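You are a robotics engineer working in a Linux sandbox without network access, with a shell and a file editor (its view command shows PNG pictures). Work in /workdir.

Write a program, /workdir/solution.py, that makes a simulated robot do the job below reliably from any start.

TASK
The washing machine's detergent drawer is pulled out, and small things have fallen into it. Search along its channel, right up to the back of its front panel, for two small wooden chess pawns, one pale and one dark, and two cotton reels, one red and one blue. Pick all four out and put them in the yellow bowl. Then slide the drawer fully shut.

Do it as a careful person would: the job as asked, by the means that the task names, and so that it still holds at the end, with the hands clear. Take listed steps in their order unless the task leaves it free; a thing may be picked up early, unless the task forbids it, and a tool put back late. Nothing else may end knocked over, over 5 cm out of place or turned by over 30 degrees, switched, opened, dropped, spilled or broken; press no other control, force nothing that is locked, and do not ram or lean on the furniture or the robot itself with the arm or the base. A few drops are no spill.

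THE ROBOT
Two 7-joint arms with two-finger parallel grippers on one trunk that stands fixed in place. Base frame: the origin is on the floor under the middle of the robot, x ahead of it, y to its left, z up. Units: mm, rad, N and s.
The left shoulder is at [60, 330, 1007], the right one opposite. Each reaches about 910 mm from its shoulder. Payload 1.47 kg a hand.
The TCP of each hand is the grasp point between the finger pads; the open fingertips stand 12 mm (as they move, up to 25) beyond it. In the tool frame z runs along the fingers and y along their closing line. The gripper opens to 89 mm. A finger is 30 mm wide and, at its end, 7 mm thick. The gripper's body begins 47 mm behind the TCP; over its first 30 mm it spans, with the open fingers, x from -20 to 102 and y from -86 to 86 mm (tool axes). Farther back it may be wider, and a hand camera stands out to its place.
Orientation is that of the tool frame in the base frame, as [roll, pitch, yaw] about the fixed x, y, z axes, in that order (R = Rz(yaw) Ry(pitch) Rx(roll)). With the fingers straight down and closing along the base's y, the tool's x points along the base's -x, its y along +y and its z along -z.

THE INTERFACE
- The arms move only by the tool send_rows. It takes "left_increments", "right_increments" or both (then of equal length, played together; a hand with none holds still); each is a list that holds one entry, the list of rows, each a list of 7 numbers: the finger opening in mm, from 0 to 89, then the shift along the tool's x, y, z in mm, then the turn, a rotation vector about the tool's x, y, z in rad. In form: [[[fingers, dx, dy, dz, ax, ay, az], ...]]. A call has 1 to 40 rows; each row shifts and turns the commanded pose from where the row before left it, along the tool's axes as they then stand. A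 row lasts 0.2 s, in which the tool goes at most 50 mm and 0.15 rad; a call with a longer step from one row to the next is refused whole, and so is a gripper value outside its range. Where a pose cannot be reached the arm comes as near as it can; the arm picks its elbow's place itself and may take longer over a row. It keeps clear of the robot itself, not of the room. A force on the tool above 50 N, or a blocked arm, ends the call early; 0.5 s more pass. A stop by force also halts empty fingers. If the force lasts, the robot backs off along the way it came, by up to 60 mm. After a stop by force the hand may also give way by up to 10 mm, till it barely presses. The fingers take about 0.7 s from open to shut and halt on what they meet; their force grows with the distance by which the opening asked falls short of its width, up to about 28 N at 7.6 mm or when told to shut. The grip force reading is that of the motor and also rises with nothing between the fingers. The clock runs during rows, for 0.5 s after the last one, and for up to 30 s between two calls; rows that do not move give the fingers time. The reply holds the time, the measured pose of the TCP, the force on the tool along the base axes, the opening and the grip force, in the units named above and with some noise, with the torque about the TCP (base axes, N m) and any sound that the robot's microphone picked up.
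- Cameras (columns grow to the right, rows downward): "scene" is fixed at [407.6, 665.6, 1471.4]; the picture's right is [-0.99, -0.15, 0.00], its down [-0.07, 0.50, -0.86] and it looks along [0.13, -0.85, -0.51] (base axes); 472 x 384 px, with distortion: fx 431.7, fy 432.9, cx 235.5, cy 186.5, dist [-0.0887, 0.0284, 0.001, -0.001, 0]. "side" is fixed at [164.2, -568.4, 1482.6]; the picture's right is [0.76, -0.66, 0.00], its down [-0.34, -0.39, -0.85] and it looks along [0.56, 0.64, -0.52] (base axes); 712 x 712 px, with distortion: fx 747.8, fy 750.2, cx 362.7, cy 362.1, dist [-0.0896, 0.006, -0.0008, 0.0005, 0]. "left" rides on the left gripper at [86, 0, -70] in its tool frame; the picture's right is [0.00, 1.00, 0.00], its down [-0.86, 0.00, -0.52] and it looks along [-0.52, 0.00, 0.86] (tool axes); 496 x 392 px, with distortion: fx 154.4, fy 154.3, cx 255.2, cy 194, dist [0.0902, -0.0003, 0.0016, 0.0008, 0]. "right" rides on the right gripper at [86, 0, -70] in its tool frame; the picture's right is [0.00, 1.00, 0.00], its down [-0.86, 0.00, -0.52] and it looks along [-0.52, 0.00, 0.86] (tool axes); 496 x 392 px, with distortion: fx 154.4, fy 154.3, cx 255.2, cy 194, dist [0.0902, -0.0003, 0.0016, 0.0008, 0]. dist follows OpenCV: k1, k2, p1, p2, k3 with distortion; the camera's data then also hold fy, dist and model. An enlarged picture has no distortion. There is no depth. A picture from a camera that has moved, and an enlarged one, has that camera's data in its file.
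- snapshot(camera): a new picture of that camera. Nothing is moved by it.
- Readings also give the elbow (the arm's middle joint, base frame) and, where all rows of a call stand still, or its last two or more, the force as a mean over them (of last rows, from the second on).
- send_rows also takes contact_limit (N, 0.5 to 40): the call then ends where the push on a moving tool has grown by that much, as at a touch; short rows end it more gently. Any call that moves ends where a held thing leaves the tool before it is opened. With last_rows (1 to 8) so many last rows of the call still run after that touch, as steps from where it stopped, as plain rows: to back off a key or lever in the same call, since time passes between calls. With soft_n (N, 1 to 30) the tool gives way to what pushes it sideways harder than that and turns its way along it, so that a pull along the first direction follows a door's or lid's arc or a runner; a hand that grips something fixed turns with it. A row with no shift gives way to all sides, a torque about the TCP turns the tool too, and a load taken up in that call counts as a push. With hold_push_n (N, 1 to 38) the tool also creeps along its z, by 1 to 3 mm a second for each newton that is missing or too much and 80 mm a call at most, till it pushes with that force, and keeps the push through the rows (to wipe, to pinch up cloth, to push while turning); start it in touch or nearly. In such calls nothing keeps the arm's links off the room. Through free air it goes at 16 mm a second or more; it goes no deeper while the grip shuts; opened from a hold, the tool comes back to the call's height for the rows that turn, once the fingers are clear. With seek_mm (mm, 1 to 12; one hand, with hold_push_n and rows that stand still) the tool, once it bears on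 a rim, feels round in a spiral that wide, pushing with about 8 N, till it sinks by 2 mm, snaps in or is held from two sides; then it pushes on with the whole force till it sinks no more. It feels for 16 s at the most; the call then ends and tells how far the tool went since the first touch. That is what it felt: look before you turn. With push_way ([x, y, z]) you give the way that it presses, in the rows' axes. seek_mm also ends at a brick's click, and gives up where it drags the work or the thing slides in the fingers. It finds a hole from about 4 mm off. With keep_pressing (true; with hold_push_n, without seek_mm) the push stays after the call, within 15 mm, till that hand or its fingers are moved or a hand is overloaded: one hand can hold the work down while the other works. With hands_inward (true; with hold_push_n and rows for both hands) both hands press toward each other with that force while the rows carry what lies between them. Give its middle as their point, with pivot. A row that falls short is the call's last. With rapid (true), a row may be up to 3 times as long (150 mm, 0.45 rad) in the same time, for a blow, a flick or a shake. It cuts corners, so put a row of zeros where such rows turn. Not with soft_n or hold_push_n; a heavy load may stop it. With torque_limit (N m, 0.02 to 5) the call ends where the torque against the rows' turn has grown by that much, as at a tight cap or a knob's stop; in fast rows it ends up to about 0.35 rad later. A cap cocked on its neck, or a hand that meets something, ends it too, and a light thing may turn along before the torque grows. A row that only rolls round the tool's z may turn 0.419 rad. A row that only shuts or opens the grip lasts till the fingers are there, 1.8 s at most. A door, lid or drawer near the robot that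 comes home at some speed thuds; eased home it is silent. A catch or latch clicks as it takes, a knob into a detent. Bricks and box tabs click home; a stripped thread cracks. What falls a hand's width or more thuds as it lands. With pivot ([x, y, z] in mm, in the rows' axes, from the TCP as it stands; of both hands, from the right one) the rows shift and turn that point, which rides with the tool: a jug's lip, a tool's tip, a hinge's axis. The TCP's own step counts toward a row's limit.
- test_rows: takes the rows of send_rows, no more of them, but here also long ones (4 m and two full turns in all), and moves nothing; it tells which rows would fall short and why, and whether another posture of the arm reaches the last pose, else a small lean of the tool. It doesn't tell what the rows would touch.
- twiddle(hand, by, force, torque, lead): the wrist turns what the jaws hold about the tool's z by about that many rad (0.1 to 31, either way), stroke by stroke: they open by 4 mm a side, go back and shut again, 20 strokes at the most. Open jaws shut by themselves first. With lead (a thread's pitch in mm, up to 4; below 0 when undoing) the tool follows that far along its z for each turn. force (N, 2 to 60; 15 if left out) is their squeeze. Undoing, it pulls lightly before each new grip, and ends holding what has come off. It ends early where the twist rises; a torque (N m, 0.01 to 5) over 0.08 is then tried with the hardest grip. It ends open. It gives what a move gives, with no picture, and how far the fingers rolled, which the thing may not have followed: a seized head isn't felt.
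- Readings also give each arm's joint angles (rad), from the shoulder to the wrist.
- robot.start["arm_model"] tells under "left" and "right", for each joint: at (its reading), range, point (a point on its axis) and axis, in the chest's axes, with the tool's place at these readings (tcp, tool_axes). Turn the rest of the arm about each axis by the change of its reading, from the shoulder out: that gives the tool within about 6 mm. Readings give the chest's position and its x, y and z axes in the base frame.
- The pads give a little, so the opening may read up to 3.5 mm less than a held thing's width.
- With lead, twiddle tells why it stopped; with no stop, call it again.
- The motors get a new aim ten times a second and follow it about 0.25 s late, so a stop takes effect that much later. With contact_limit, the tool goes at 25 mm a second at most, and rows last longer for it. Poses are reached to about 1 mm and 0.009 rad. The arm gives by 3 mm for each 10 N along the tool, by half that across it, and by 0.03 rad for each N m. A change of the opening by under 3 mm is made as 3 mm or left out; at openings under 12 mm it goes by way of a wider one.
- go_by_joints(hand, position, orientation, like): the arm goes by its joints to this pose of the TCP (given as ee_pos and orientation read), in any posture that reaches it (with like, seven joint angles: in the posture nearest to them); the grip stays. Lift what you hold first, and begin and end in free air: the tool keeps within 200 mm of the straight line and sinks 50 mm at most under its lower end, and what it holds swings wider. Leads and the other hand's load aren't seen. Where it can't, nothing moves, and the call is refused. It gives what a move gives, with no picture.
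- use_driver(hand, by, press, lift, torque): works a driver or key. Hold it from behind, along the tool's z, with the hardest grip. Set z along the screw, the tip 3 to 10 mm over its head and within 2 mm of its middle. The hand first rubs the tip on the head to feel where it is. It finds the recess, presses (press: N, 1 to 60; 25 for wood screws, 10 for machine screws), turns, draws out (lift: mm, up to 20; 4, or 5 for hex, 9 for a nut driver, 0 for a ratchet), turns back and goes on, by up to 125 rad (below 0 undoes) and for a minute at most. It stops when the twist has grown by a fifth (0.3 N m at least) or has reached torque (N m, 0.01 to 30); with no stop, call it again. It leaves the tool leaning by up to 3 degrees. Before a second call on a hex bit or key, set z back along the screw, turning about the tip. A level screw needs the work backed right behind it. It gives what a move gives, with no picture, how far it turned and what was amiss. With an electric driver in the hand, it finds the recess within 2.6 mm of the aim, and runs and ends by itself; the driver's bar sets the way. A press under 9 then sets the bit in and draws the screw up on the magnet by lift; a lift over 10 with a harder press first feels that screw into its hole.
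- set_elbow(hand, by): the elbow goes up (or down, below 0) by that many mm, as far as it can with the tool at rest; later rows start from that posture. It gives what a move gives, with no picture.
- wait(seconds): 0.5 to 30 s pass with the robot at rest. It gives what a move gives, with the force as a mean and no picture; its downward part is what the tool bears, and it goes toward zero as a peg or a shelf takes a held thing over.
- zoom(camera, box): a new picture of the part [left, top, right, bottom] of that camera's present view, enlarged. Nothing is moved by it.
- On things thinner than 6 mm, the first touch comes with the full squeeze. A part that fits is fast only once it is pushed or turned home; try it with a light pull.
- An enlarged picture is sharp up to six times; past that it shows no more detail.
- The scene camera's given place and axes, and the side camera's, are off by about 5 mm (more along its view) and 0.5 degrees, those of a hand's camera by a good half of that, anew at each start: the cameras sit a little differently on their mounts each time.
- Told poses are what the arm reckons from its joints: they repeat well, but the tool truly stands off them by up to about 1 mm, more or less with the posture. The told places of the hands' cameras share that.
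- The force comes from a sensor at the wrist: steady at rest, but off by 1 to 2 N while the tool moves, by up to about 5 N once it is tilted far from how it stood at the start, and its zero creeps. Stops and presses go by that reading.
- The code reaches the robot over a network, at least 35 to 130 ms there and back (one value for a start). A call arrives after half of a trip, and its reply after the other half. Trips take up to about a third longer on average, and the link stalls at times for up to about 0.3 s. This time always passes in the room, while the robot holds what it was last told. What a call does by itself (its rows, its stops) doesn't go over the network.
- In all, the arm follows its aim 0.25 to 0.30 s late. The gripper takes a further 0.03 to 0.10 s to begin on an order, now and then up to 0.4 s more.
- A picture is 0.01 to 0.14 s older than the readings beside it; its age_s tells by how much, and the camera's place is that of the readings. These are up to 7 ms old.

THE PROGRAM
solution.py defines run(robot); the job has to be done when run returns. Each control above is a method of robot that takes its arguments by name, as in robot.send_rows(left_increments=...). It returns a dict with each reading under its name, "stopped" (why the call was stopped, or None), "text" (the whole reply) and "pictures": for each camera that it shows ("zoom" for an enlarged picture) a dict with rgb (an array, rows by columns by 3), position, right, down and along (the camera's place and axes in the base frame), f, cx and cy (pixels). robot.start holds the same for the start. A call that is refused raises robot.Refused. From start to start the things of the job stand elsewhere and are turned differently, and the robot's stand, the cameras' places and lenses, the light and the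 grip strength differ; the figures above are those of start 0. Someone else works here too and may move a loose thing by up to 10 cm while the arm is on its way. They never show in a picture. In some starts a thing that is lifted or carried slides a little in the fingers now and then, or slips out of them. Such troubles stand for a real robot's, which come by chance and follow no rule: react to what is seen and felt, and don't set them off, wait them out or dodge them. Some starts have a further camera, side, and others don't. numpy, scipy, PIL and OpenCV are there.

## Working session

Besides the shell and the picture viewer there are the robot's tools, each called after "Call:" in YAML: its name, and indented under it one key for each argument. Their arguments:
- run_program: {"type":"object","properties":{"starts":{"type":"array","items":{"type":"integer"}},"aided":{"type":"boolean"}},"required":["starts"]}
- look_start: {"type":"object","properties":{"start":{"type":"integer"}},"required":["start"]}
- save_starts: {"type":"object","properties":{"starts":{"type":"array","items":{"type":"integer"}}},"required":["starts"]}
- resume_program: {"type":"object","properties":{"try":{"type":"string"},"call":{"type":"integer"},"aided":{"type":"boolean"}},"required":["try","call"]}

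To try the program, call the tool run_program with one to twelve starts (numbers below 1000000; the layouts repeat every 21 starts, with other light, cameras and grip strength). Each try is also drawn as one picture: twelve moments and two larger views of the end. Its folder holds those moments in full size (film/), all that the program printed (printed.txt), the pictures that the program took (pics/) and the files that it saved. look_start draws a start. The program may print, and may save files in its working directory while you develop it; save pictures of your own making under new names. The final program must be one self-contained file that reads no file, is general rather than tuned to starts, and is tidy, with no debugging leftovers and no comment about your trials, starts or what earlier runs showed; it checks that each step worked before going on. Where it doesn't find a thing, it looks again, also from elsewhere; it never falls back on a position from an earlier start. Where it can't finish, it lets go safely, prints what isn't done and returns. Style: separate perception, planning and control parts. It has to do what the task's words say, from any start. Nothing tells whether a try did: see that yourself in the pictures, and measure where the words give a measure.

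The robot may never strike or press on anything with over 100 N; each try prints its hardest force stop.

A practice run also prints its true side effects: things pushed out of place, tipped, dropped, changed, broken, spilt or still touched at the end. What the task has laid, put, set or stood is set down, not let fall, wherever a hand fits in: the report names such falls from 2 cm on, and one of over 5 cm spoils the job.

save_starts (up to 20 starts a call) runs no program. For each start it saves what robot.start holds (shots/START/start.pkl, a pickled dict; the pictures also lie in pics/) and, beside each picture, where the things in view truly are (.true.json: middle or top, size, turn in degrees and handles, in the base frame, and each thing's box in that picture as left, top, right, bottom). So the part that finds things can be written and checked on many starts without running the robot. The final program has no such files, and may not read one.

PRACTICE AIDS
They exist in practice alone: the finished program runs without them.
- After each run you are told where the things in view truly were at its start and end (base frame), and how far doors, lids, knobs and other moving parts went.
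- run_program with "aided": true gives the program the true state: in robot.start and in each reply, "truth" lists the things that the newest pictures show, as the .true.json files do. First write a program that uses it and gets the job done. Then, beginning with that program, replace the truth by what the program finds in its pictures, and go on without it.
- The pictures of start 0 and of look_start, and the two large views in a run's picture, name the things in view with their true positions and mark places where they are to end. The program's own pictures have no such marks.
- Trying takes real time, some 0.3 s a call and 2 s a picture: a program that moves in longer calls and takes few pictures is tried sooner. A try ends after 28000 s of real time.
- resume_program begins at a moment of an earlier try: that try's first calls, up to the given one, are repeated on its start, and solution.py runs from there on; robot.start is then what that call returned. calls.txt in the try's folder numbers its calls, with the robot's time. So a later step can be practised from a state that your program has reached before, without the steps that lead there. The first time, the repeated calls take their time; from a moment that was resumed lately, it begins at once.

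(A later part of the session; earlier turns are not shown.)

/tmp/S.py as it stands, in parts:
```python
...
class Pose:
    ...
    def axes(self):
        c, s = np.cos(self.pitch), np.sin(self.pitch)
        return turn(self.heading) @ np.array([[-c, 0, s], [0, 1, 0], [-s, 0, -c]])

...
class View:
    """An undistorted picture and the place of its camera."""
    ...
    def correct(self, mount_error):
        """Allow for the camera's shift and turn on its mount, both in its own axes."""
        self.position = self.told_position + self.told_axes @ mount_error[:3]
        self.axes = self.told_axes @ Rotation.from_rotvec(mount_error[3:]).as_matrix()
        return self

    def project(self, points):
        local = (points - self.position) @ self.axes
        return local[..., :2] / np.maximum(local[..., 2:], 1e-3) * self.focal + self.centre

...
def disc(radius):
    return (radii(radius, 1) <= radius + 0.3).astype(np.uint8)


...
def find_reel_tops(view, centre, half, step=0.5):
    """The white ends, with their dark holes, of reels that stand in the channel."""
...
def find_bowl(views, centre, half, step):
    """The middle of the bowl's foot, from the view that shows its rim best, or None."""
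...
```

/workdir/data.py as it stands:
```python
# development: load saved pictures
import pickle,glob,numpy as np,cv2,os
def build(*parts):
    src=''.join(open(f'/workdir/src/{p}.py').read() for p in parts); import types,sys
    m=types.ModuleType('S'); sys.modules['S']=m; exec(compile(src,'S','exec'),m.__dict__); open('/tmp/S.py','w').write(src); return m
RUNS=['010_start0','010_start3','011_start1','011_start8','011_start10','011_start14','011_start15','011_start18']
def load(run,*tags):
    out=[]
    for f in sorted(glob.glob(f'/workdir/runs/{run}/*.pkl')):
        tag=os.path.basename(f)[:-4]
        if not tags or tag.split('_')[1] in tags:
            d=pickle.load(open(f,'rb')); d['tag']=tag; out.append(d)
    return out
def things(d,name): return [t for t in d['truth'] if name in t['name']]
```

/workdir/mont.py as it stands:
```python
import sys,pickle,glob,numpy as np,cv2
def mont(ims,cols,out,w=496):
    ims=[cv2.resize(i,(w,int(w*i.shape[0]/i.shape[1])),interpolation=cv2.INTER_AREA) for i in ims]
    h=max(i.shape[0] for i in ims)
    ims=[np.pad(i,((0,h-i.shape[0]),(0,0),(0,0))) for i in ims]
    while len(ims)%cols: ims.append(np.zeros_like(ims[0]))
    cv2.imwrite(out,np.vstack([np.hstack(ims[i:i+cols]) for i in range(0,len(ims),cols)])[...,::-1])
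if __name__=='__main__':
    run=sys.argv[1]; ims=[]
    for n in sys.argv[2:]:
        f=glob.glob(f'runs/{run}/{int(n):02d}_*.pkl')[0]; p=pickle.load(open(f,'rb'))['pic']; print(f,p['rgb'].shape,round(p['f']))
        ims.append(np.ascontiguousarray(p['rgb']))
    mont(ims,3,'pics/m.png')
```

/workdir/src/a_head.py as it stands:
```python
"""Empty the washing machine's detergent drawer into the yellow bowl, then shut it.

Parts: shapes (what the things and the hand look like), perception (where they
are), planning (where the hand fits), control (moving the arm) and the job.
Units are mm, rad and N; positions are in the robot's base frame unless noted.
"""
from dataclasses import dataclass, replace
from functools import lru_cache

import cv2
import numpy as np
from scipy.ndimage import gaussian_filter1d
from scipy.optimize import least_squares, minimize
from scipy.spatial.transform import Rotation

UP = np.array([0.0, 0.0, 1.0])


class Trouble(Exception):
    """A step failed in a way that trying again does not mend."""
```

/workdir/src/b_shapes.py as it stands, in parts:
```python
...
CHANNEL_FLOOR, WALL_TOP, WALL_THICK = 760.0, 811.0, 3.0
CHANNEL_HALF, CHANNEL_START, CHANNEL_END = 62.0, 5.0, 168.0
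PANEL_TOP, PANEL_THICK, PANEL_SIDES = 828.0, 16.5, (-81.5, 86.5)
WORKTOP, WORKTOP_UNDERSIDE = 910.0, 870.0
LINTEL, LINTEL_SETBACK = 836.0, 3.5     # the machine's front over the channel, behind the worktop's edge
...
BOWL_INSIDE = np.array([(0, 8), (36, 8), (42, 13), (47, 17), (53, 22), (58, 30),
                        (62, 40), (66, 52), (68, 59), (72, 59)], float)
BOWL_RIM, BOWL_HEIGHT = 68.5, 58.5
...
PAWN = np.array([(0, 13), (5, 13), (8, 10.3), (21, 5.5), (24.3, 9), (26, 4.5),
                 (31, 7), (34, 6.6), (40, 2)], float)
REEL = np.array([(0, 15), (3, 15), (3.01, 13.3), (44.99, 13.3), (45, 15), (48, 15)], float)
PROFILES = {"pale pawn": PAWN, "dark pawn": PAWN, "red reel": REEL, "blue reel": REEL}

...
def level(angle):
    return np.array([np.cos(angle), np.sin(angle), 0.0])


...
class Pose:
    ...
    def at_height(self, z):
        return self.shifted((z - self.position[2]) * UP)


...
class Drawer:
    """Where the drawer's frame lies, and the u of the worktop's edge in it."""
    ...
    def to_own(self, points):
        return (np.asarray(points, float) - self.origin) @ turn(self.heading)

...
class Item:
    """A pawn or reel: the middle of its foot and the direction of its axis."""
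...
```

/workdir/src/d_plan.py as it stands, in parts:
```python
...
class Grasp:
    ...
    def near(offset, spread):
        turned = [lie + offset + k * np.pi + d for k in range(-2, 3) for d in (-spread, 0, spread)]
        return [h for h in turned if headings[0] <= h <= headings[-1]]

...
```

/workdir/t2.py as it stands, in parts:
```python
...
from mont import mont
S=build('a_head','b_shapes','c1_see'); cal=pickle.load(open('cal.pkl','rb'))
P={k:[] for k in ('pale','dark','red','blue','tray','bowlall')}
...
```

View /workdir/pics/m.png

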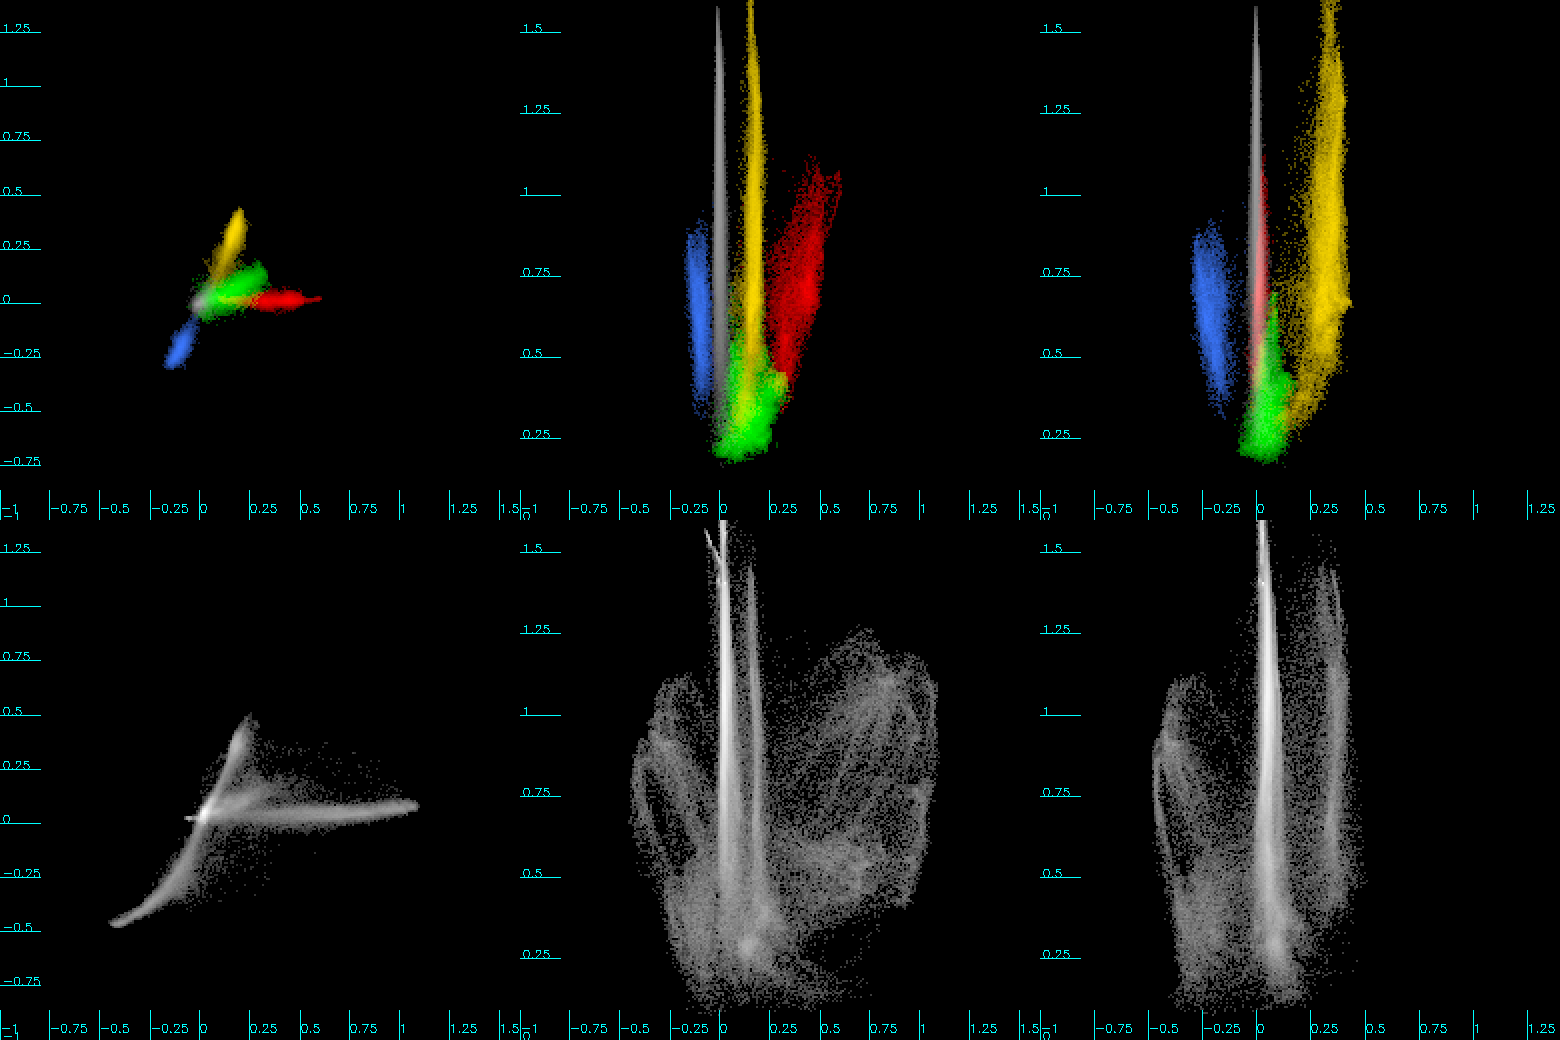

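```bash
cd /workdir && cat > src/c2_items.py <<'E'
@dataclass(frozen=True)
class Place:
    """Where to look for items: the height they rest at, and which lines of sight lead there."""
    floor: float
    shows: Callable


def in_channel(drawer):
    def shows(view, rays):
        def at(z):
            return np.moveaxis(drawer.to_own(view.at_height(rays, z)), -1, 0)
        u, v, _ = at(WALL_TOP)
        return ((np.abs(v) < CHANNEL_HALF) & (u > CHANNEL_START) & (at(PANEL_TOP)[0] > 1)
                & (at(LINTEL)[0] < drawer.edge + LINTEL_SETBACK - 2) & (at(WORKTOP_UNDERSIDE)[0] < drawer.edge - 2))
    return Place(CHANNEL_FLOOR, shows)


def off_axis(view, rays, bowl, height):
    return np.linalg.norm((view.at_height(rays, bowl[2] + height) - bowl)[..., :2], axis=-1)


def in_bowl(bowl):
    return Place(bowl[2] + BOWL_INSIDE[0, 1],
                 lambda view, rays: off_axis(view, rays, bowl, BOWL_HEIGHT) < BOWL_RIM - 5)


def on_worktop(drawer, bowl):
    def shows(view, rays):
        u = drawer.to_own(view.at_height(rays, WORKTOP + 20))[..., 0] - drawer.edge
        beside = [off_axis(view, rays, bowl, z) > radius + 7 for radius, z in BOWL_INSIDE[1:]]
        return (u > -20) & (u < WORKTOP_DEPTH) & np.all(beside, axis=0)
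    return Place(WORKTOP, shows)


class Evidence:
    """What one view shows of a place: the pixels that have each item's colour, and the bare ones."""

    def __init__(self, view, place):
        self.view = view
        pixels = np.dstack(np.meshgrid(*map(np.arange, view.pale.shape[::-1])))
        rays = view.rays(pixels)
        inside = place.shows(view, rays) & (rays[..., 2] < -0.2)
        self.pixel_size = (view.position[2] - place.floor - 20) / -rays[..., 2].clip(None, -0.2) / view.focal
        logs = np.log(cv2.GaussianBlur(view.rgb, (0, 0), 1.0) + 4)
        tints = np.dstack([logs[..., 0] - logs[..., 1], logs[..., 1] - logs[..., 2], logs.max(axis=2)])
        ground = np.median(tints[inside], axis=0) if inside.any() else 0
        red, yellow, light = np.moveaxis(tints - ground, 2, 0)
        masks = {"blue reel": (red + yellow < -0.15) & (yellow < -0.07),
                 "pale pawn": (yellow > 0.15) & (yellow > 1.15 * red) & (red > 0.03) & (light > -1.3),
                 "red reel": (red > 0.2) & (yellow < 0.2 * red + 0.01) & (light + 2.5 * red > -0.1)}
        masks["dark pawn"] = ((red + 0.5 * yellow > 0.28 + 0.19 * light) & (red > 0.02) & (light < -0.45)
                              & ~np.any(list(masks.values()), axis=0))
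        size = np.median(self.pixel_size)
        self.masks = {name: cv2.morphologyEx((mask & inside).astype(np.uint8), cv2.MORPH_OPEN,
                                             disc(max(1, round((1.8 if name == "dark pawn" else 0.8) / size))))
                      for name, mask in masks.items()}
        self.bare = inside & ~np.any(list(self.masks.values()), axis=0)

    def blobs(self, name):
        """The patches of an item's colour that are about its size or less: (area, line of sight)."""
        _, _, stats, centres = cv2.connectedComponentsWithStats(self.masks[name])
        areas = stats[1:, cv2.CC_STAT_AREA] * self.pixel_size[tuple(centres[1:, ::-1].astype(int).T)] ** 2
        return [(area, self.view.rays(centre)) for area, centre in zip(areas, centres[1:]) if 20 < area < 2200]

    def window(self, name, around):
        """The part of the picture round a point: its corner, and its own, bare and other pixels in mm2."""
        rows, columns = self.bare.shape
        x, y = np.clip(self.view.project(around), 0, (columns - 1, rows - 1)).astype(int)
        half = int(55 / self.pixel_size[y, x])
        left, top = max(x - half, 0), max(y - half, 0)
        part = np.s_[top:y + half, left:x + half]
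        own, bare = self.masks[name][part] > 0, self.bare[part]
        return np.array([left, top]), np.float32([own, bare, ~own & ~bare] * self.pixel_size[y, x] ** 2)


def silhouette(item, rings, view, corner, shape, flanges=False):
    """The pixels that the item's coloured part covers; with flanges, those that all of it covers."""
    rings = np.clip((view.project(rings) - corner) * 8, -8000, 8000).astype(np.int32)
    parts = [(k, 1) for k in range(len(rings) - 1)]
    if item.profile is REEL and not flanges:
        parts = [(2, 1), (4 if (view.position - item.middle) @ item.axis > 0 else 0, 0)]
    mask = np.zeros(shape, np.uint8)
    for k, value in parts:
        cv2.fillConvexPoly(mask, cv2.convexHull(rings[k:k + 2].reshape(-1, 2)), value, shift=3)
    return mask


def climb(score, start, free, steps):
    """Compass search over the free entries of start. Returns the best score and where it is."""
    best = (score(start), start)
    for step in steps:
        for _ in range(8):
            before = best[0]
            for move in np.vstack([np.eye(len(start))[free], -np.eye(len(start))[free]]) * step:
                best = max(best, (score(best[1] + move), best[1] + move), key=lambda pair: pair[0])
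            if best[0] == before:
                break
    return best


def fit_item(name, seen, near, floor):
    """The pose, standing, lying or leaning, whose outline best fits the item's colour near a point.

    Returns the item, the area of its colour that this explains, and the shares of
    that colour explained and of the outline filled.
    """
    profile, lever = PROFILES[name], 20.0
    windows = [(evidence.view, *evidence.window(name, near)) for evidence in seen]
    gains = [np.tensordot(np.float32([1, -0.8, -0.1]), layers, 1) for _, _, layers in windows]

    def posed(x):
        """x holds the middle's x and y, the gap under the item, and its bearing and lean times lever."""
        lean = x[4] / lever
        axis = np.cos(lean) * UP + np.sin(lean) * level(x[3] / lever)
        lowest = np.min(profile[:, 0] * axis[2] - profile[:, 1] * abs(np.sin(lean)))
        foot = x[:3] - axis * profile[-1, 0] / 2
        return Item(name, np.append(foot[:2], floor + x[2] - lowest), axis)

    def outlines(item):
        rings = item.rings(profile, 14)
        return [silhouette(item, rings, view, corner, layers.shape[1:]) for view, corner, layers in windows]

    def score(x):
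        covered = sum(cv2.mean(gain, mask)[0] * cv2.countNonZero(mask) for gain, mask in zip(gains, outlines(posed(x))))
        return covered - 2 * abs(x[2]) - 30 * max(-x[2], 0)

    def starts(lean, count, span=2 * np.pi):
        return [np.array([near[0], near[1], 0, span * k / count * lever, lean * lever]) for k in range(count)]

    def best_of(guesses, free, keep):
        rough = sorted((climb(score, x, [0, 1], (7, 3)) for x in guesses), key=lambda pair: -pair[0])
        return max((climb(score, x, free, (3, 1.5, 0.6, 0.25)) for _, x in rough[:keep]), key=lambda pair: pair[0])

    standing = best_of(starts(0, 1), [0, 1], 1)
    lying = best_of(starts(np.pi / 2, 6, np.pi) if profile is REEL else starts(PAWN_LYING, 10), [0, 1, 3], 2)
    leaning = best_of([standing[1], lying[1], *starts(0.4, 5), *starts(1.0, 8)], [0, 1, 2, 3, 4], 3)
    margin = 0.06 * abs(leaning[0])
    item = posed(max((standing[0] + 1.5 * margin, standing[1]), (lying[0] + margin, lying[1]), leaning,
                     key=lambda pair: pair[0])[1])
    own, bare, _ = sum(layers[:, mask > 0].sum(axis=1) for (_, _, layers), mask in zip(windows, outlines(item)))
    return item, own, own / (sum(layers[0].sum() for _, _, layers in windows) + 1), own / (own + bare + 1)


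def find_items(names, views, place, least=0.55):
    """Those of the named items that the views show in a place, by name."""
    seen, found = [Evidence(view, place) for view in views], {}
    for name in sorted(names, key=lambda n: (PROFILES[n] is PAWN, n == "dark pawn")):
        blobs = sorted(((area, evidence.view.at_height(ray, place.floor + 18))
                        for evidence in seen for area, ray in evidence.blobs(name)), key=lambda blob: -blob[0])
        spots = []
        for _, spot in blobs:
            if all(np.linalg.norm(spot - other) > 30 for other in spots):
                spots.append(spot)
        fits = [fit_item(name, seen, spot, place.floor) for spot in spots[:4]]
        fits = [(area * explained * filled, item) for item, area, explained, filled in fits
                if area > 40 and min(explained, filled) > least]
        if fits:
            item = found[name] = max(fits, key=lambda fit: fit[0])[1]
            for evidence in seen:
                evidence.bare &= 0 == silhouette(item, item.rings(item.profile, 14), evidence.view,
                                                 np.zeros(2), evidence.bare.shape, flanges=True)
    return found


E
python - <<'E'
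s=open('/workdir/src/a_head.py').read().replace("from functools import lru_cache\n","from functools import lru_cache\nfrom typing import Callable\n"); open('/workdir/src/a_head.py','w').write(s)
s=open('/workdir/src/b_shapes.py').read().replace("WORKTOP, WORKTOP_UNDERSIDE = 910.0, 870.0","WORKTOP, WORKTOP_UNDERSIDE, WORKTOP_DEPTH = 910.0, 870.0, 560.0").replace("PROFILES = {","PAWN_LYING = np.radians(101)            # how far its axis then leans from the vertical\nPROFILES = {"); open('/workdir/src/b_shapes.py','w').write(s)
E
cat > t3.py <<'E'
from data import *
from mont import mont
import time,sys
S=build('a_head','b_shapes','c1_see','c2_items'); cal=pickle.load(open('cal.pkl','rb'))
COL={'pale pawn':(255,255,0),'dark pawn':(0,255,0),'red reel':(255,0,255),'blue reel':(0,255,255)}
def draw(v,place,found,up=2):
    E=S.Evidence(v,place); im=cv2.resize(v.rgb.clip(0,255).astype('u1'),None,fx=1,fy=1); mk=(im*.35).astype('u1'); mk[E.bare]+=50
    for n,m in E.masks.items(): mk[m>0]=COL[n]
    for it in found.values():
        m=S.silhouette(it,it.rings(it.profile,20),v,np.zeros(2),E.bare.shape,True); cs,_=cv2.findContours(m,0,1); cv2.drawContours(im,cs,-1,COL[it.name],1)
    return [im,mk]
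def err(it,truth):
    T=[t for t in truth if it.name[-4:] in t['name']]; t=min(T,key=lambda t:np.linalg.norm(it.middle-t['centre']))
    return f"{it.name[:4]}{np.round(it.middle-t['centre'],1).tolist()}t{np.degrees(np.arccos(it.axis[2])):.0f}/{t['tilt']}".replace(' ','')
if __name__=='__main__':
  ims=[]; mode=sys.argv[1]
  for run in RUNS:
    c,o,h,e=cal[run]; d=S.Drawer(o,h,e); D=load(run,mode); pairs=list(zip(D[::2],D[1::2]))
    for k,(a,b) in enumerate(pairs if len(sys.argv)>2 else [pairs[0 if mode=='tray' else -1]]):
        V=[S.View(x['pic']).correct(c) for x in (a,b)]; t0=time.time()
        place=S.in_channel(d) if mode=='tray' else S.in_bowl(S.find_bowl(V,np.array(things(b,'bowl')[0]['centre']),20,.5))
        f=S.find_items(S.PROFILES,V,place)
        n=sum(1 for t in things(b,'pawn')+things(b,'reel') if (t['centre'][2]<900)==(mode=='tray'))
        print(run[4:],k,len(f),'/',n,*[err(it,b['truth']+a['truth']) for it in f.values()],round(time.time()-t0,1))
        if k==0: ims+=draw(V[0],place,f)
  mont(ims,4,'pics/m.png',400)
E
python t3.py tray
```

```text
Traceback (most recent call last):
  File "/workdir/t3.py", line 22, in <module>
    f=S.find_items(S.PROFILES,V,place)
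  File "S", line 515, in find_items
  File "S", line 469, in fit_item
  File "S", line 434, in window
TypeError: can't multiply sequence by non-int of type 'numpy.float64'
```

View /workdir/pics/m.png

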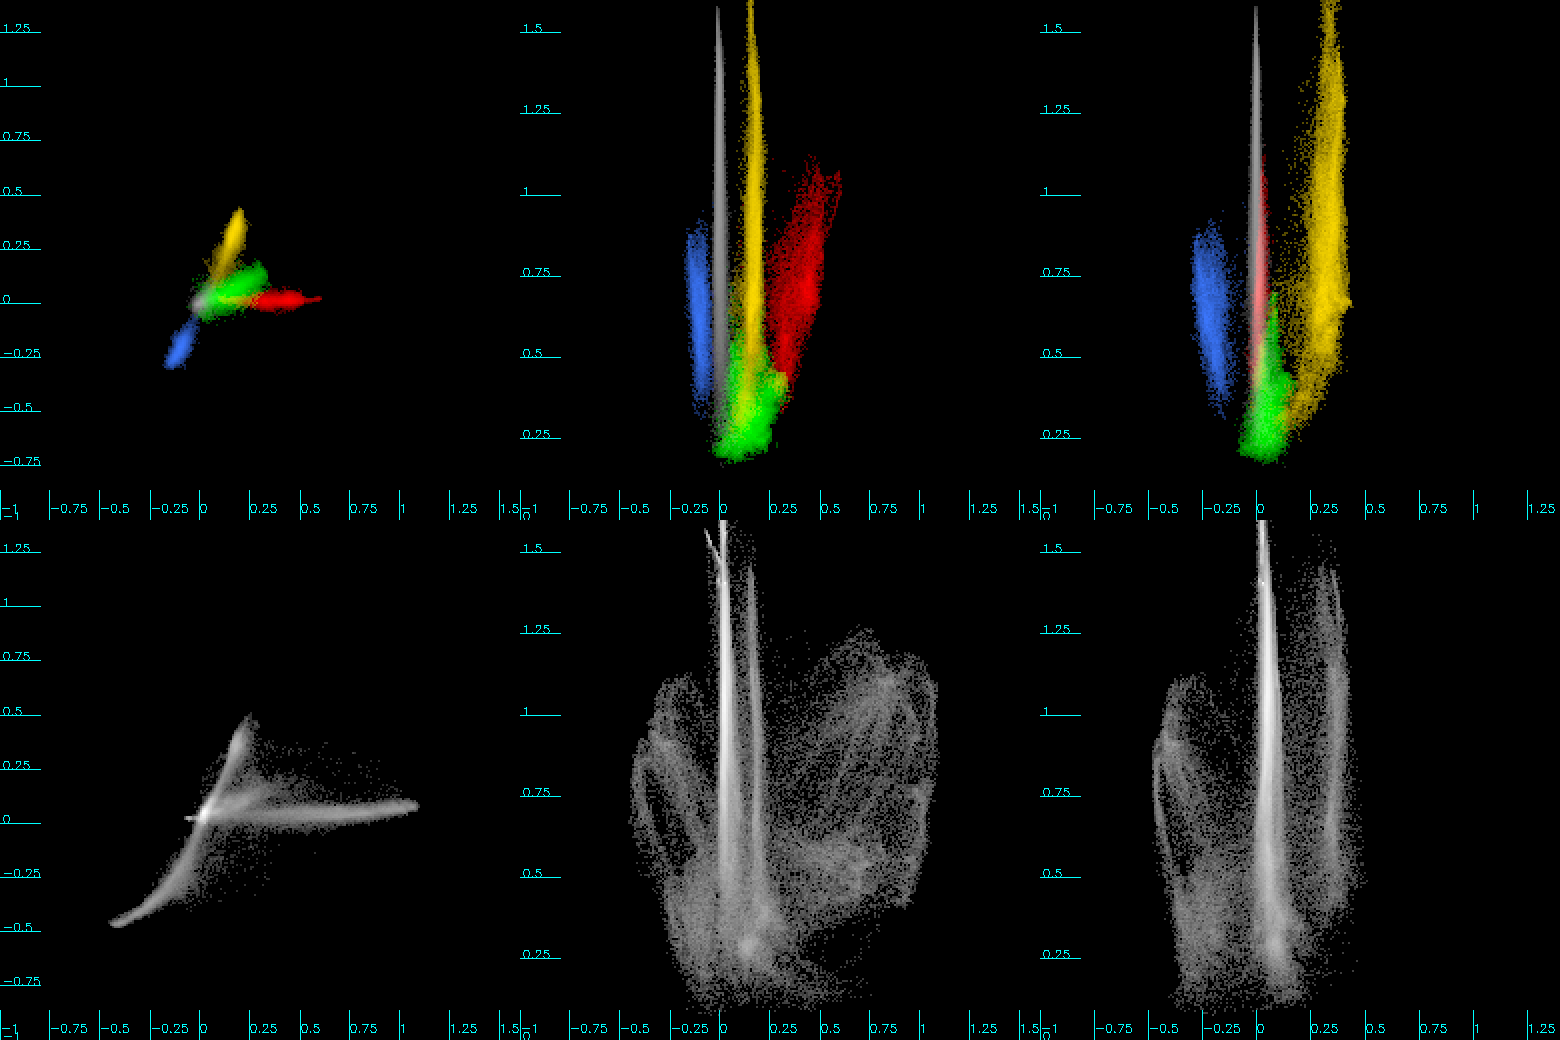

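```bash
cd /workdir && python - <<'E'
s=open('src/c2_items.py').read()
s=s.replace("np.float32([own, bare, ~own & ~bare] * self.pixel_size[y, x] ** 2)","np.float32([own, bare, ~own & ~bare]) * np.float32(self.pixel_size[y, x] ** 2)")
s=s.replace("""        self.pixel_size = (view.position[2] - place.floor - 20) / -rays[..., 2].clip(None, -0.2) / view.focal
""","""        distance = (place.floor + 20 - view.position[2]) / np.minimum(rays[..., 2], -0.2)
        self.pixel_size = distance * (rays @ view.axes[:, 2]) ** 1.5 / view.focal
""")
open('src/c2_items.py','w').write(s)
E
rm pics/m.png; python t3.py tray
```

```text
start0 0 4 / 4 red[1.0,-0.9,0.0]t0/0 blue[-0.1,-0.6,0.0]t0/0 pale[-0.4,-0.3,0.0]t0/0 dark[0.2,-0.2,0.0]t0/0 0.7
start3 0 4 / 4 red[1.3,-1.2,0.0]t0/0 blue[0.5,0.3,0.0]t0/0 pale[0.7,-0.8,0.0]t0/0 dark[1.1,-1.9,0.0]t0/0 0.7
start1 0 4 / 4 red[1.1,0.6,0.0]t0/0 blue[0.9,0.9,0.0]t0/0 pale[0.2,0.7,0.0]t0/0 dark[0.1,1.6,0.0]t0/0 0.7
start8 0 4 / 4 red[-0.5,0.8,0.0]t0/0 blue[-0.9,1.6,0.0]t0/0 pale[-0.7,0.5,0.0]t0/0 dark[-1.3,1.9,0.0]t0/0 0.7
start10 0 4 / 4 red[-0.1,-0.0,0.0]t0/0 blue[-0.6,0.5,0.0]t0/0 pale[-0.3,0.6,0.0]t0/0 dark[-0.3,0.2,0.0]t0/0 0.8
start14 0 4 / 4 red[0.6,-1.1,0.0]t0/0 blue[0.5,-0.6,0.0]t0/0 pale[-0.1,-0.9,0.0]t0/0 dark[-0.1,-1.4,0.0]t0/0 0.7
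start15 0 4 / 4 red[0.8,-0.4,0.0]t0/0 blue[0.5,0.4,0.0]t0/0 pale[0.4,-0.3,0.0]t0/0 dark[0.5,-0.1,0.0]t0/0 0.8
start18 0 4 / 4 red[1.3,-1.0,0.0]t0/0 blue[-0.4,0.2,0.0]t0/0 pale[0.2,-0.1,0.0]t0/0 dark[0.6,-0.1,0.0]t0/0 0.7
```

View /workdir/pics/m.png

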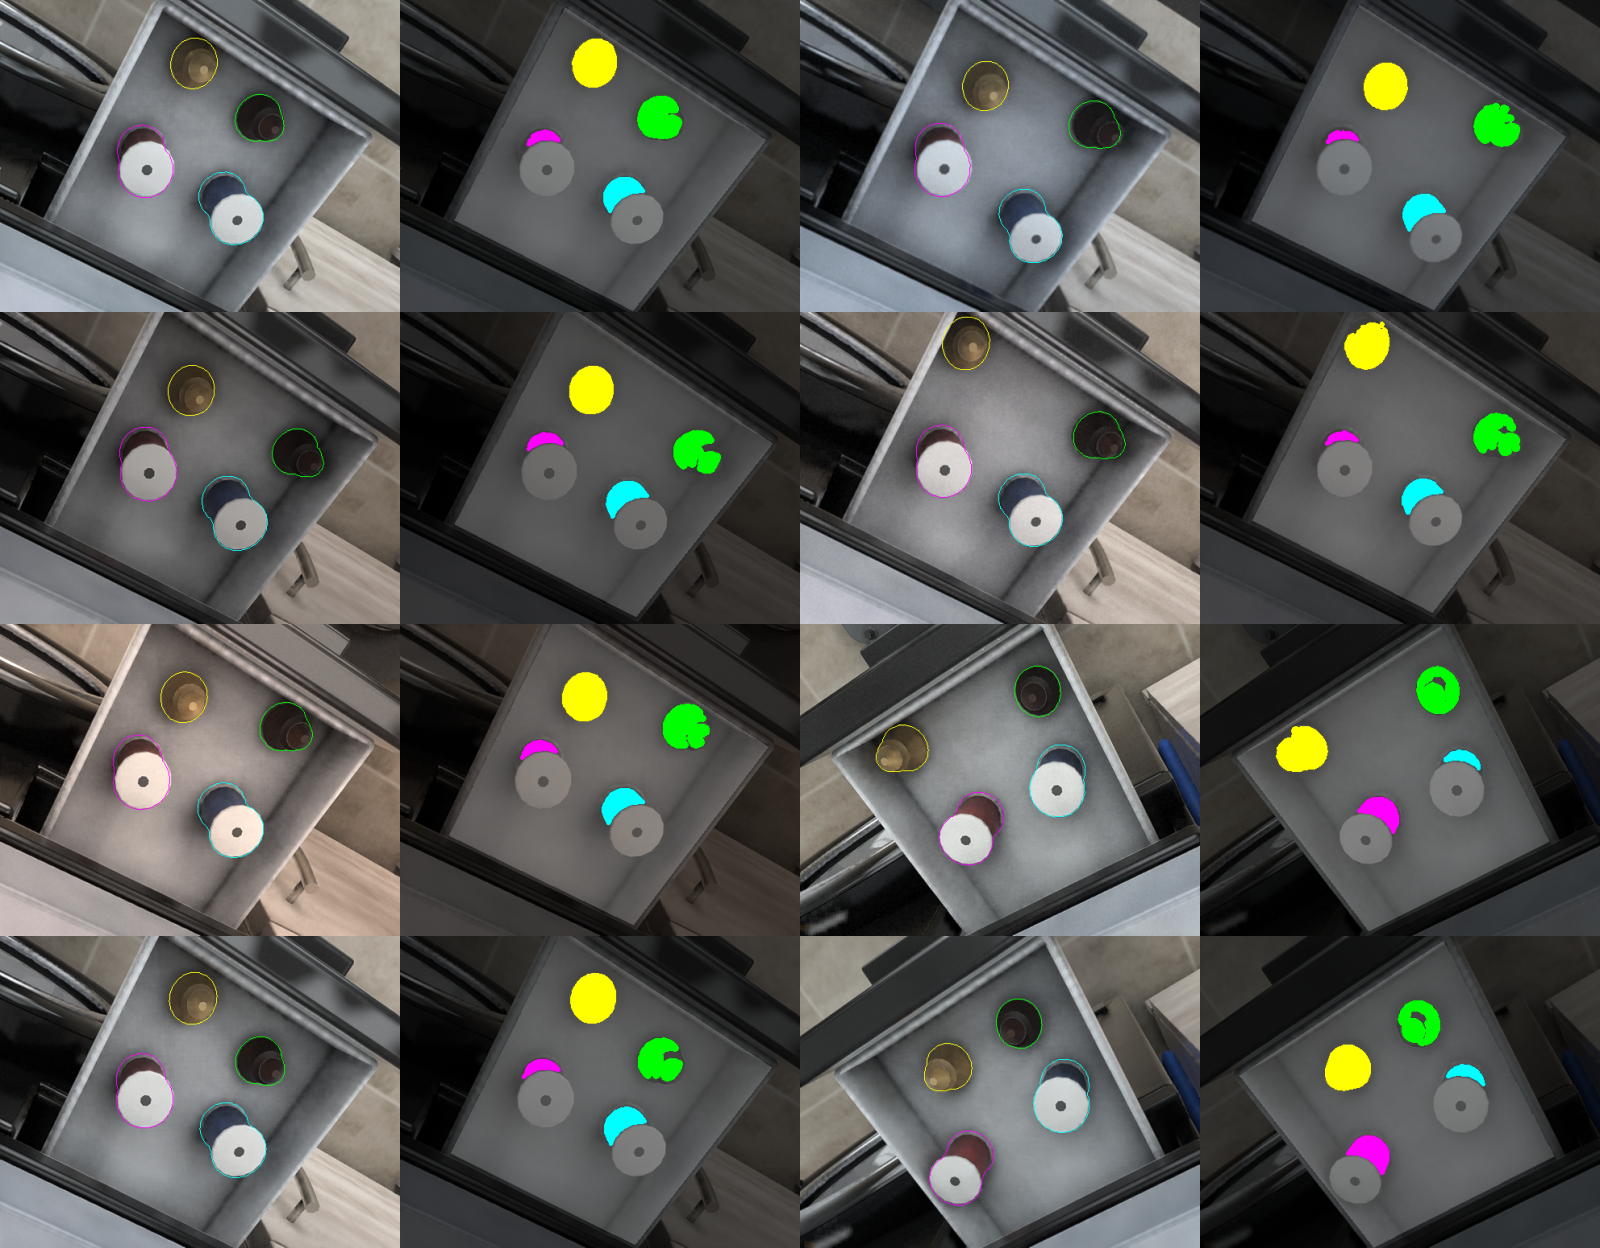

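```bash
cd /workdir && python - <<'E'
s=open('src/c2_items.py').read()
a=s.index("        masks = {"); b=s.index("        self.bare = inside")
s=s[:a]+'''        size = np.median(self.pixel_size)

        def tidied(mask, gaps, specks):
            mask = cv2.morphologyEx(mask.astype(np.uint8), cv2.MORPH_OPEN, disc(1))
            mask = cv2.morphologyEx(mask, cv2.MORPH_CLOSE, disc(round(gaps / size))) & inside
            return cv2.morphologyEx(mask, cv2.MORPH_OPEN, disc(round(specks / size)))

        bright = {"blue reel": (red + yellow < -0.15) & (yellow < -0.07),
                  "pale pawn": (yellow > 0.15) & (yellow > 1.15 * red) & (red > 0.03) & (light > -1.3),
                  "red reel": (red > 0.2) & (yellow < 0.2 * red + 0.01) & (light + 2.5 * red > -0.1)}
        self.masks = {name: tidied(mask, 0.8, 1.0) for name, mask in bright.items()}
        fringes = cv2.dilate(np.max(list(self.masks.values()), axis=0), disc(round(1.0 / size)))
        brown = (red + 0.5 * yellow > 0.27 + 0.2 * light) & (red > 0.015) & (light < -0.45)
        self.masks["dark pawn"] = tidied(brown & (fringes == 0), 2.2, 2.0)
'''+s[b:]
s+='''def find_in_channel(names, views, drawer):
    """As find_items, with standing reels placed more exactly by their white tops."""
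    found = find_items(names, views, in_channel(drawer))
    for name, item in found.items():
        if item.profile is REEL and item.axis[2] > 0.99 and drawer.to_own(item.foot)[0] < drawer.edge - 15:
            tops = [top for view in views for top in find_reel_tops(view, item.foot, 3)
                    if np.linalg.norm((top - item.foot)[:2]) < 3]
            if tops:
                found[name] = Item(name, np.append(np.mean(tops, axis=0)[:2], CHANNEL_FLOOR), UP)
    return found


'''
open('src/c2_items.py','w').write(s)
s=open('t3.py').read()
s=s.replace("f=S.find_items(S.PROFILES,V,place)","f=S.find_items(S.PROFILES,V,place) if mode!='tray' else S.find_in_channel(S.PROFILES,V,d)")
open('t3.py','w').write(s)
E
python t3.py tray all | cut -c1-150;  python t3.py bowl
```

```text
start0 0 4 / 4 red[0.3,-0.5,0.0]t0/0 blue[-0.3,-0.7,0.0]t0/0 pale[-0.4,-0.1,0.0]t0/0 dark[-0.2,0.1,0.0]t0/0 0.8
start0 1 3 / 3 red[0.2,-0.5,0.0]t0/0 blue[-0.3,-0.8,0.0]t0/0 pale[-0.6,-0.2,0.0]t0/0 0.6
start0 2 2 / 2 blue[-0.3,-0.9,0.0]t0/0 pale[-0.4,-0.1,0.0]t0/0 0.4
start0 3 1 / 1 pale[-0.4,-0.0,0.0]t0/0 0.3
start0 4 0 / 0 0.1
start3 0 4 / 4 red[0.7,-0.6,0.0]t0/0 blue[0.3,0.1,0.0]t0/0 pale[1.0,-0.8,0.0]t0/0 dark[-0.1,-0.7,0.0]t0/0 0.7
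start3 1 3 / 3 red[0.7,-0.7,0.0]t0/0 blue[0.3,-0.0,0.0]t0/0 dark[0.4,-0.4,0.0]t0/0 0.5
start3 2 2 / 2 blue[0.3,0.1,0.0]t0/0 dark[-0.1,-0.2,0.0]t0/0 0.4
start3 3 2 / 2 blue[0.7,-0.1,0.0]t0/0 dark[0.4,-0.2,0.0]t0/0 0.4
start3 4 1 / 1 blue[0.6,-0.2,0.0]t0/0 0.2
start3 5 1 / 1 blue[-0.2,-0.4,0.0]t0/0 0.2
start3 6 0 / 0 0.1
start1 0 4 / 4 red[0.8,0.7,0.0]t0/0 blue[0.6,0.7,0.0]t0/0 pale[0.2,0.7,0.0]t0/0 dark[0.0,1.6,0.0]t0/0 0.8
start1 1 3 / 3 red[0.8,0.7,0.0]t0/0 pale[0.1,0.6,0.0]t0/0 dark[0.1,1.2,0.0]t0/0 0.6
start1 2 2 / 2 pale[0.1,0.8,0.0]t0/0 dark[-0.1,1.7,0.0]t0/0 0.5
start1 3 1 / 1 dark[-0.2,1.5,0.0]t0/0 0.3
start1 4 1 / 1 dark[0.6,0.8,0.0]t0/0 0.3
start1 5 0 / 0 0.1
start8 0 4 / 4 red[-0.8,1.2,0.0]t0/0 blue[-1.0,1.3,0.0]t0/0 pale[-1.0,0.3,0.0]t0/0 dark[-1.6,1.4,0.0]t0/0 0.9
start8 1 3 / 3 blue[-0.2,0.8,0.0]t0/0 pale[-0.4,-0.2,0.0]t0/0 dark[-0.9,0.2,0.0]t0/0 0.7
start8 2 2 / 2 pale[-0.1,-0.1,0.0]t0/0 dark[-1.0,0.9,0.0]t0/0 0.6
start8 3 2 / 2 pale[-0.6,0.4,0.0]t0/0 dark[-1.5,1.3,0.0]t0/0 0.5
start8 4 1 / 1 dark[-0.7,0.9,0.0]t0/0 0.3
start8 5 1 / 1 dark[0.3,1.0,0.0]t0/0 0.3
start8 6 0 / 0 0.1
start10 0 4 / 4 red[-0.7,0.1,0.0]t0/0 blue[-0.6,0.2,0.0]t0/0 pale[-0.3,0.6,0.0]t0/0 dark[-1.0,-0.2,0.0]t0/0 0.8
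start10 1 3 / 3 red[-0.6,0.0,0.0]t0/0 pale[-0.3,0.5,0.0]t0/0 dark[-1.0,-0.2,0.0]t0/0 0.6
start10 2 3 / 3 red[-0.2,0.7,0.0]t0/0 pale[-0.5,0.4,0.0]t0/0 dark[-1.3,-0.4,0.0]t0/0 0.6
start10 3 2 / 2 red[-0.4,0.8,0.0]t0/0 dark[-1.6,-0.2,0.0]t0/0 0.5
start10 4 1 / 1 red[0.2,0.6,0.0]t0/0 0.4
start14 0 4 / 4 red[0.3,-0.8,0.0]t0/0 blue[0.4,-0.7,0.0]t0/0 pale[-0.3,-0.9,0.0]t0/0 dark[-0.1,-0.8,0.0]t0/0 0.7
start14 1 3 / 3 red[0.3,-0.8,0.0]t0/0 pale[-0.2,-1.1,0.0]t0/0 dark[-0.1,-0.9,0.0]t0/0 0.6
start14 2 2 / 2 pale[-0.2,-1.0,0.0]t0/0 dark[-0.4,-0.8,0.0]t0/0 0.6
start14 3 1 / 1 pale[-0.2,-1.0,0.0]t0/0 0.4
start14 4 1 / 1 pale[0.6,0.3,0.0]t0/0 0.3
start14 5 0 / 0 0.1
start15 0 4 / 4 red[0.5,-0.1,0.0]t0/0 blue[0.1,0.0,0.0]t0/0 pale[0.4,-0.3,0.0]t0/0 dark[-0.2,-0.9,0.0]t0/0 0.8
start15 1 3 / 3 blue[0.2,0.1,0.0]t0/0 pale[0.7,-0.2,0.0]t0/0 dark[-0.0,-0.6,0.0]t0/0 0.6
start15 2 2 / 2 pale[0.5,-0.6,0.0]t0/0 dark[0.1,-0.0,0.0]t0/0 0.5
start15 3 2 / 2 pale[0.3,-0.5,0.0]t0/0 dark[1.1,-0.6,0.0]t0/0 0.4
start15 4 1 / 1 pale[0.5,-0.2,0.0]t0/0 0.5
start15 5 0 / 0 0.1
start18 0 4 / 4 red[0.6,-0.5,0.0]t0/0 blue[-0.6,-0.0,0.0]t0/0 pale[0.2,-0.1,0.0]t0/0 dark[0.2,-0.4,0.0]t0/0 0.7
start18 1 3 / 3 red[0.6,-0.6,0.0]t0/0 pale[0.2,0.1,0.0]t0/0 dark[-0.2,0.3,0.0]t0/0 0.6
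start18 2 2 / 2 red[0.6,-0.6,0.0]t0/0 dark[0.5,0.6,0.0]t0/0 0.6
start18 3 2 / 1 red[0.5,-0.5,0.0]t0/0 dark[-242.7,-0.1,-154.4]t14/0 0.4
start18 4 1 / 1 red[-0.1,0.0,0.0]t0/0 0.2
start18 5 0 / 0 0.1
start0 0 4 / 4 red[-0.7,-0.5,1.0]t0/0 blue[-0.5,-0.3,1.0]t0/0 pale[-2.0,0.1,1.3]t20/20 dark[9.1,-6.4,0.9]t101/101 1.1
start3 0 4 / 4 red[0.4,0.2,1.0]t0/0 blue[0.9,0.1,1.5]t19/17 pale[0.5,-1.4,1.0]t0/0 dark[1.5,-1.1,1.0]t0/0 0.8
start1 0 4 / 4 red[-1.1,0.1,1.0]t90/90 blue[-0.1,-0.2,1.1]t25/24 pale[-1.6,-0.9,1.4]t59/62 dark[2.3,0.4,-3.1]t101/86 0.9
start8 0 4 / 4 red[-2.0,-0.6,1.0]t90/90 blue[-2.3,-0.5,1.0]t90/90 pale[-1.3,-1.0,0.8]t34/27 dark[-0.3,-1.5,-2.1]t30/27 0.8
start10 0 3 / 3 blue[-0.8,0.2,1.7]t20/20 pale[-0.5,-0.1,0.9]t101/101 dark[3.2,-0.2,-5.1]t101/82 0.7
start14 0 4 / 4 red[0.3,-0.5,1.0]t0/0 blue[-0.1,-0.3,1.0]t0/0 pale[-0.4,-1.5,0.2]t69/67 dark[-6.2,-1.6,2.8]t31/14 0.9
start15 0 4 / 4 red[-0.4,-0.9,1.0]t90/90 blue[-0.8,-0.5,1.0]t90/90 pale[2.4,-0.9,-0.1]t112/108 dark[-3.0,-1.0,0.9]t33/32 0.8
start18 0 4 / 4 red[0.1,0.2,4.2]t26/32 blue[0.5,0.2,1.0]t0/0 pale[-0.8,-0.2,1.0]t0/0 dark[-1.0,0.9,0.4]t13/18 0.9
```

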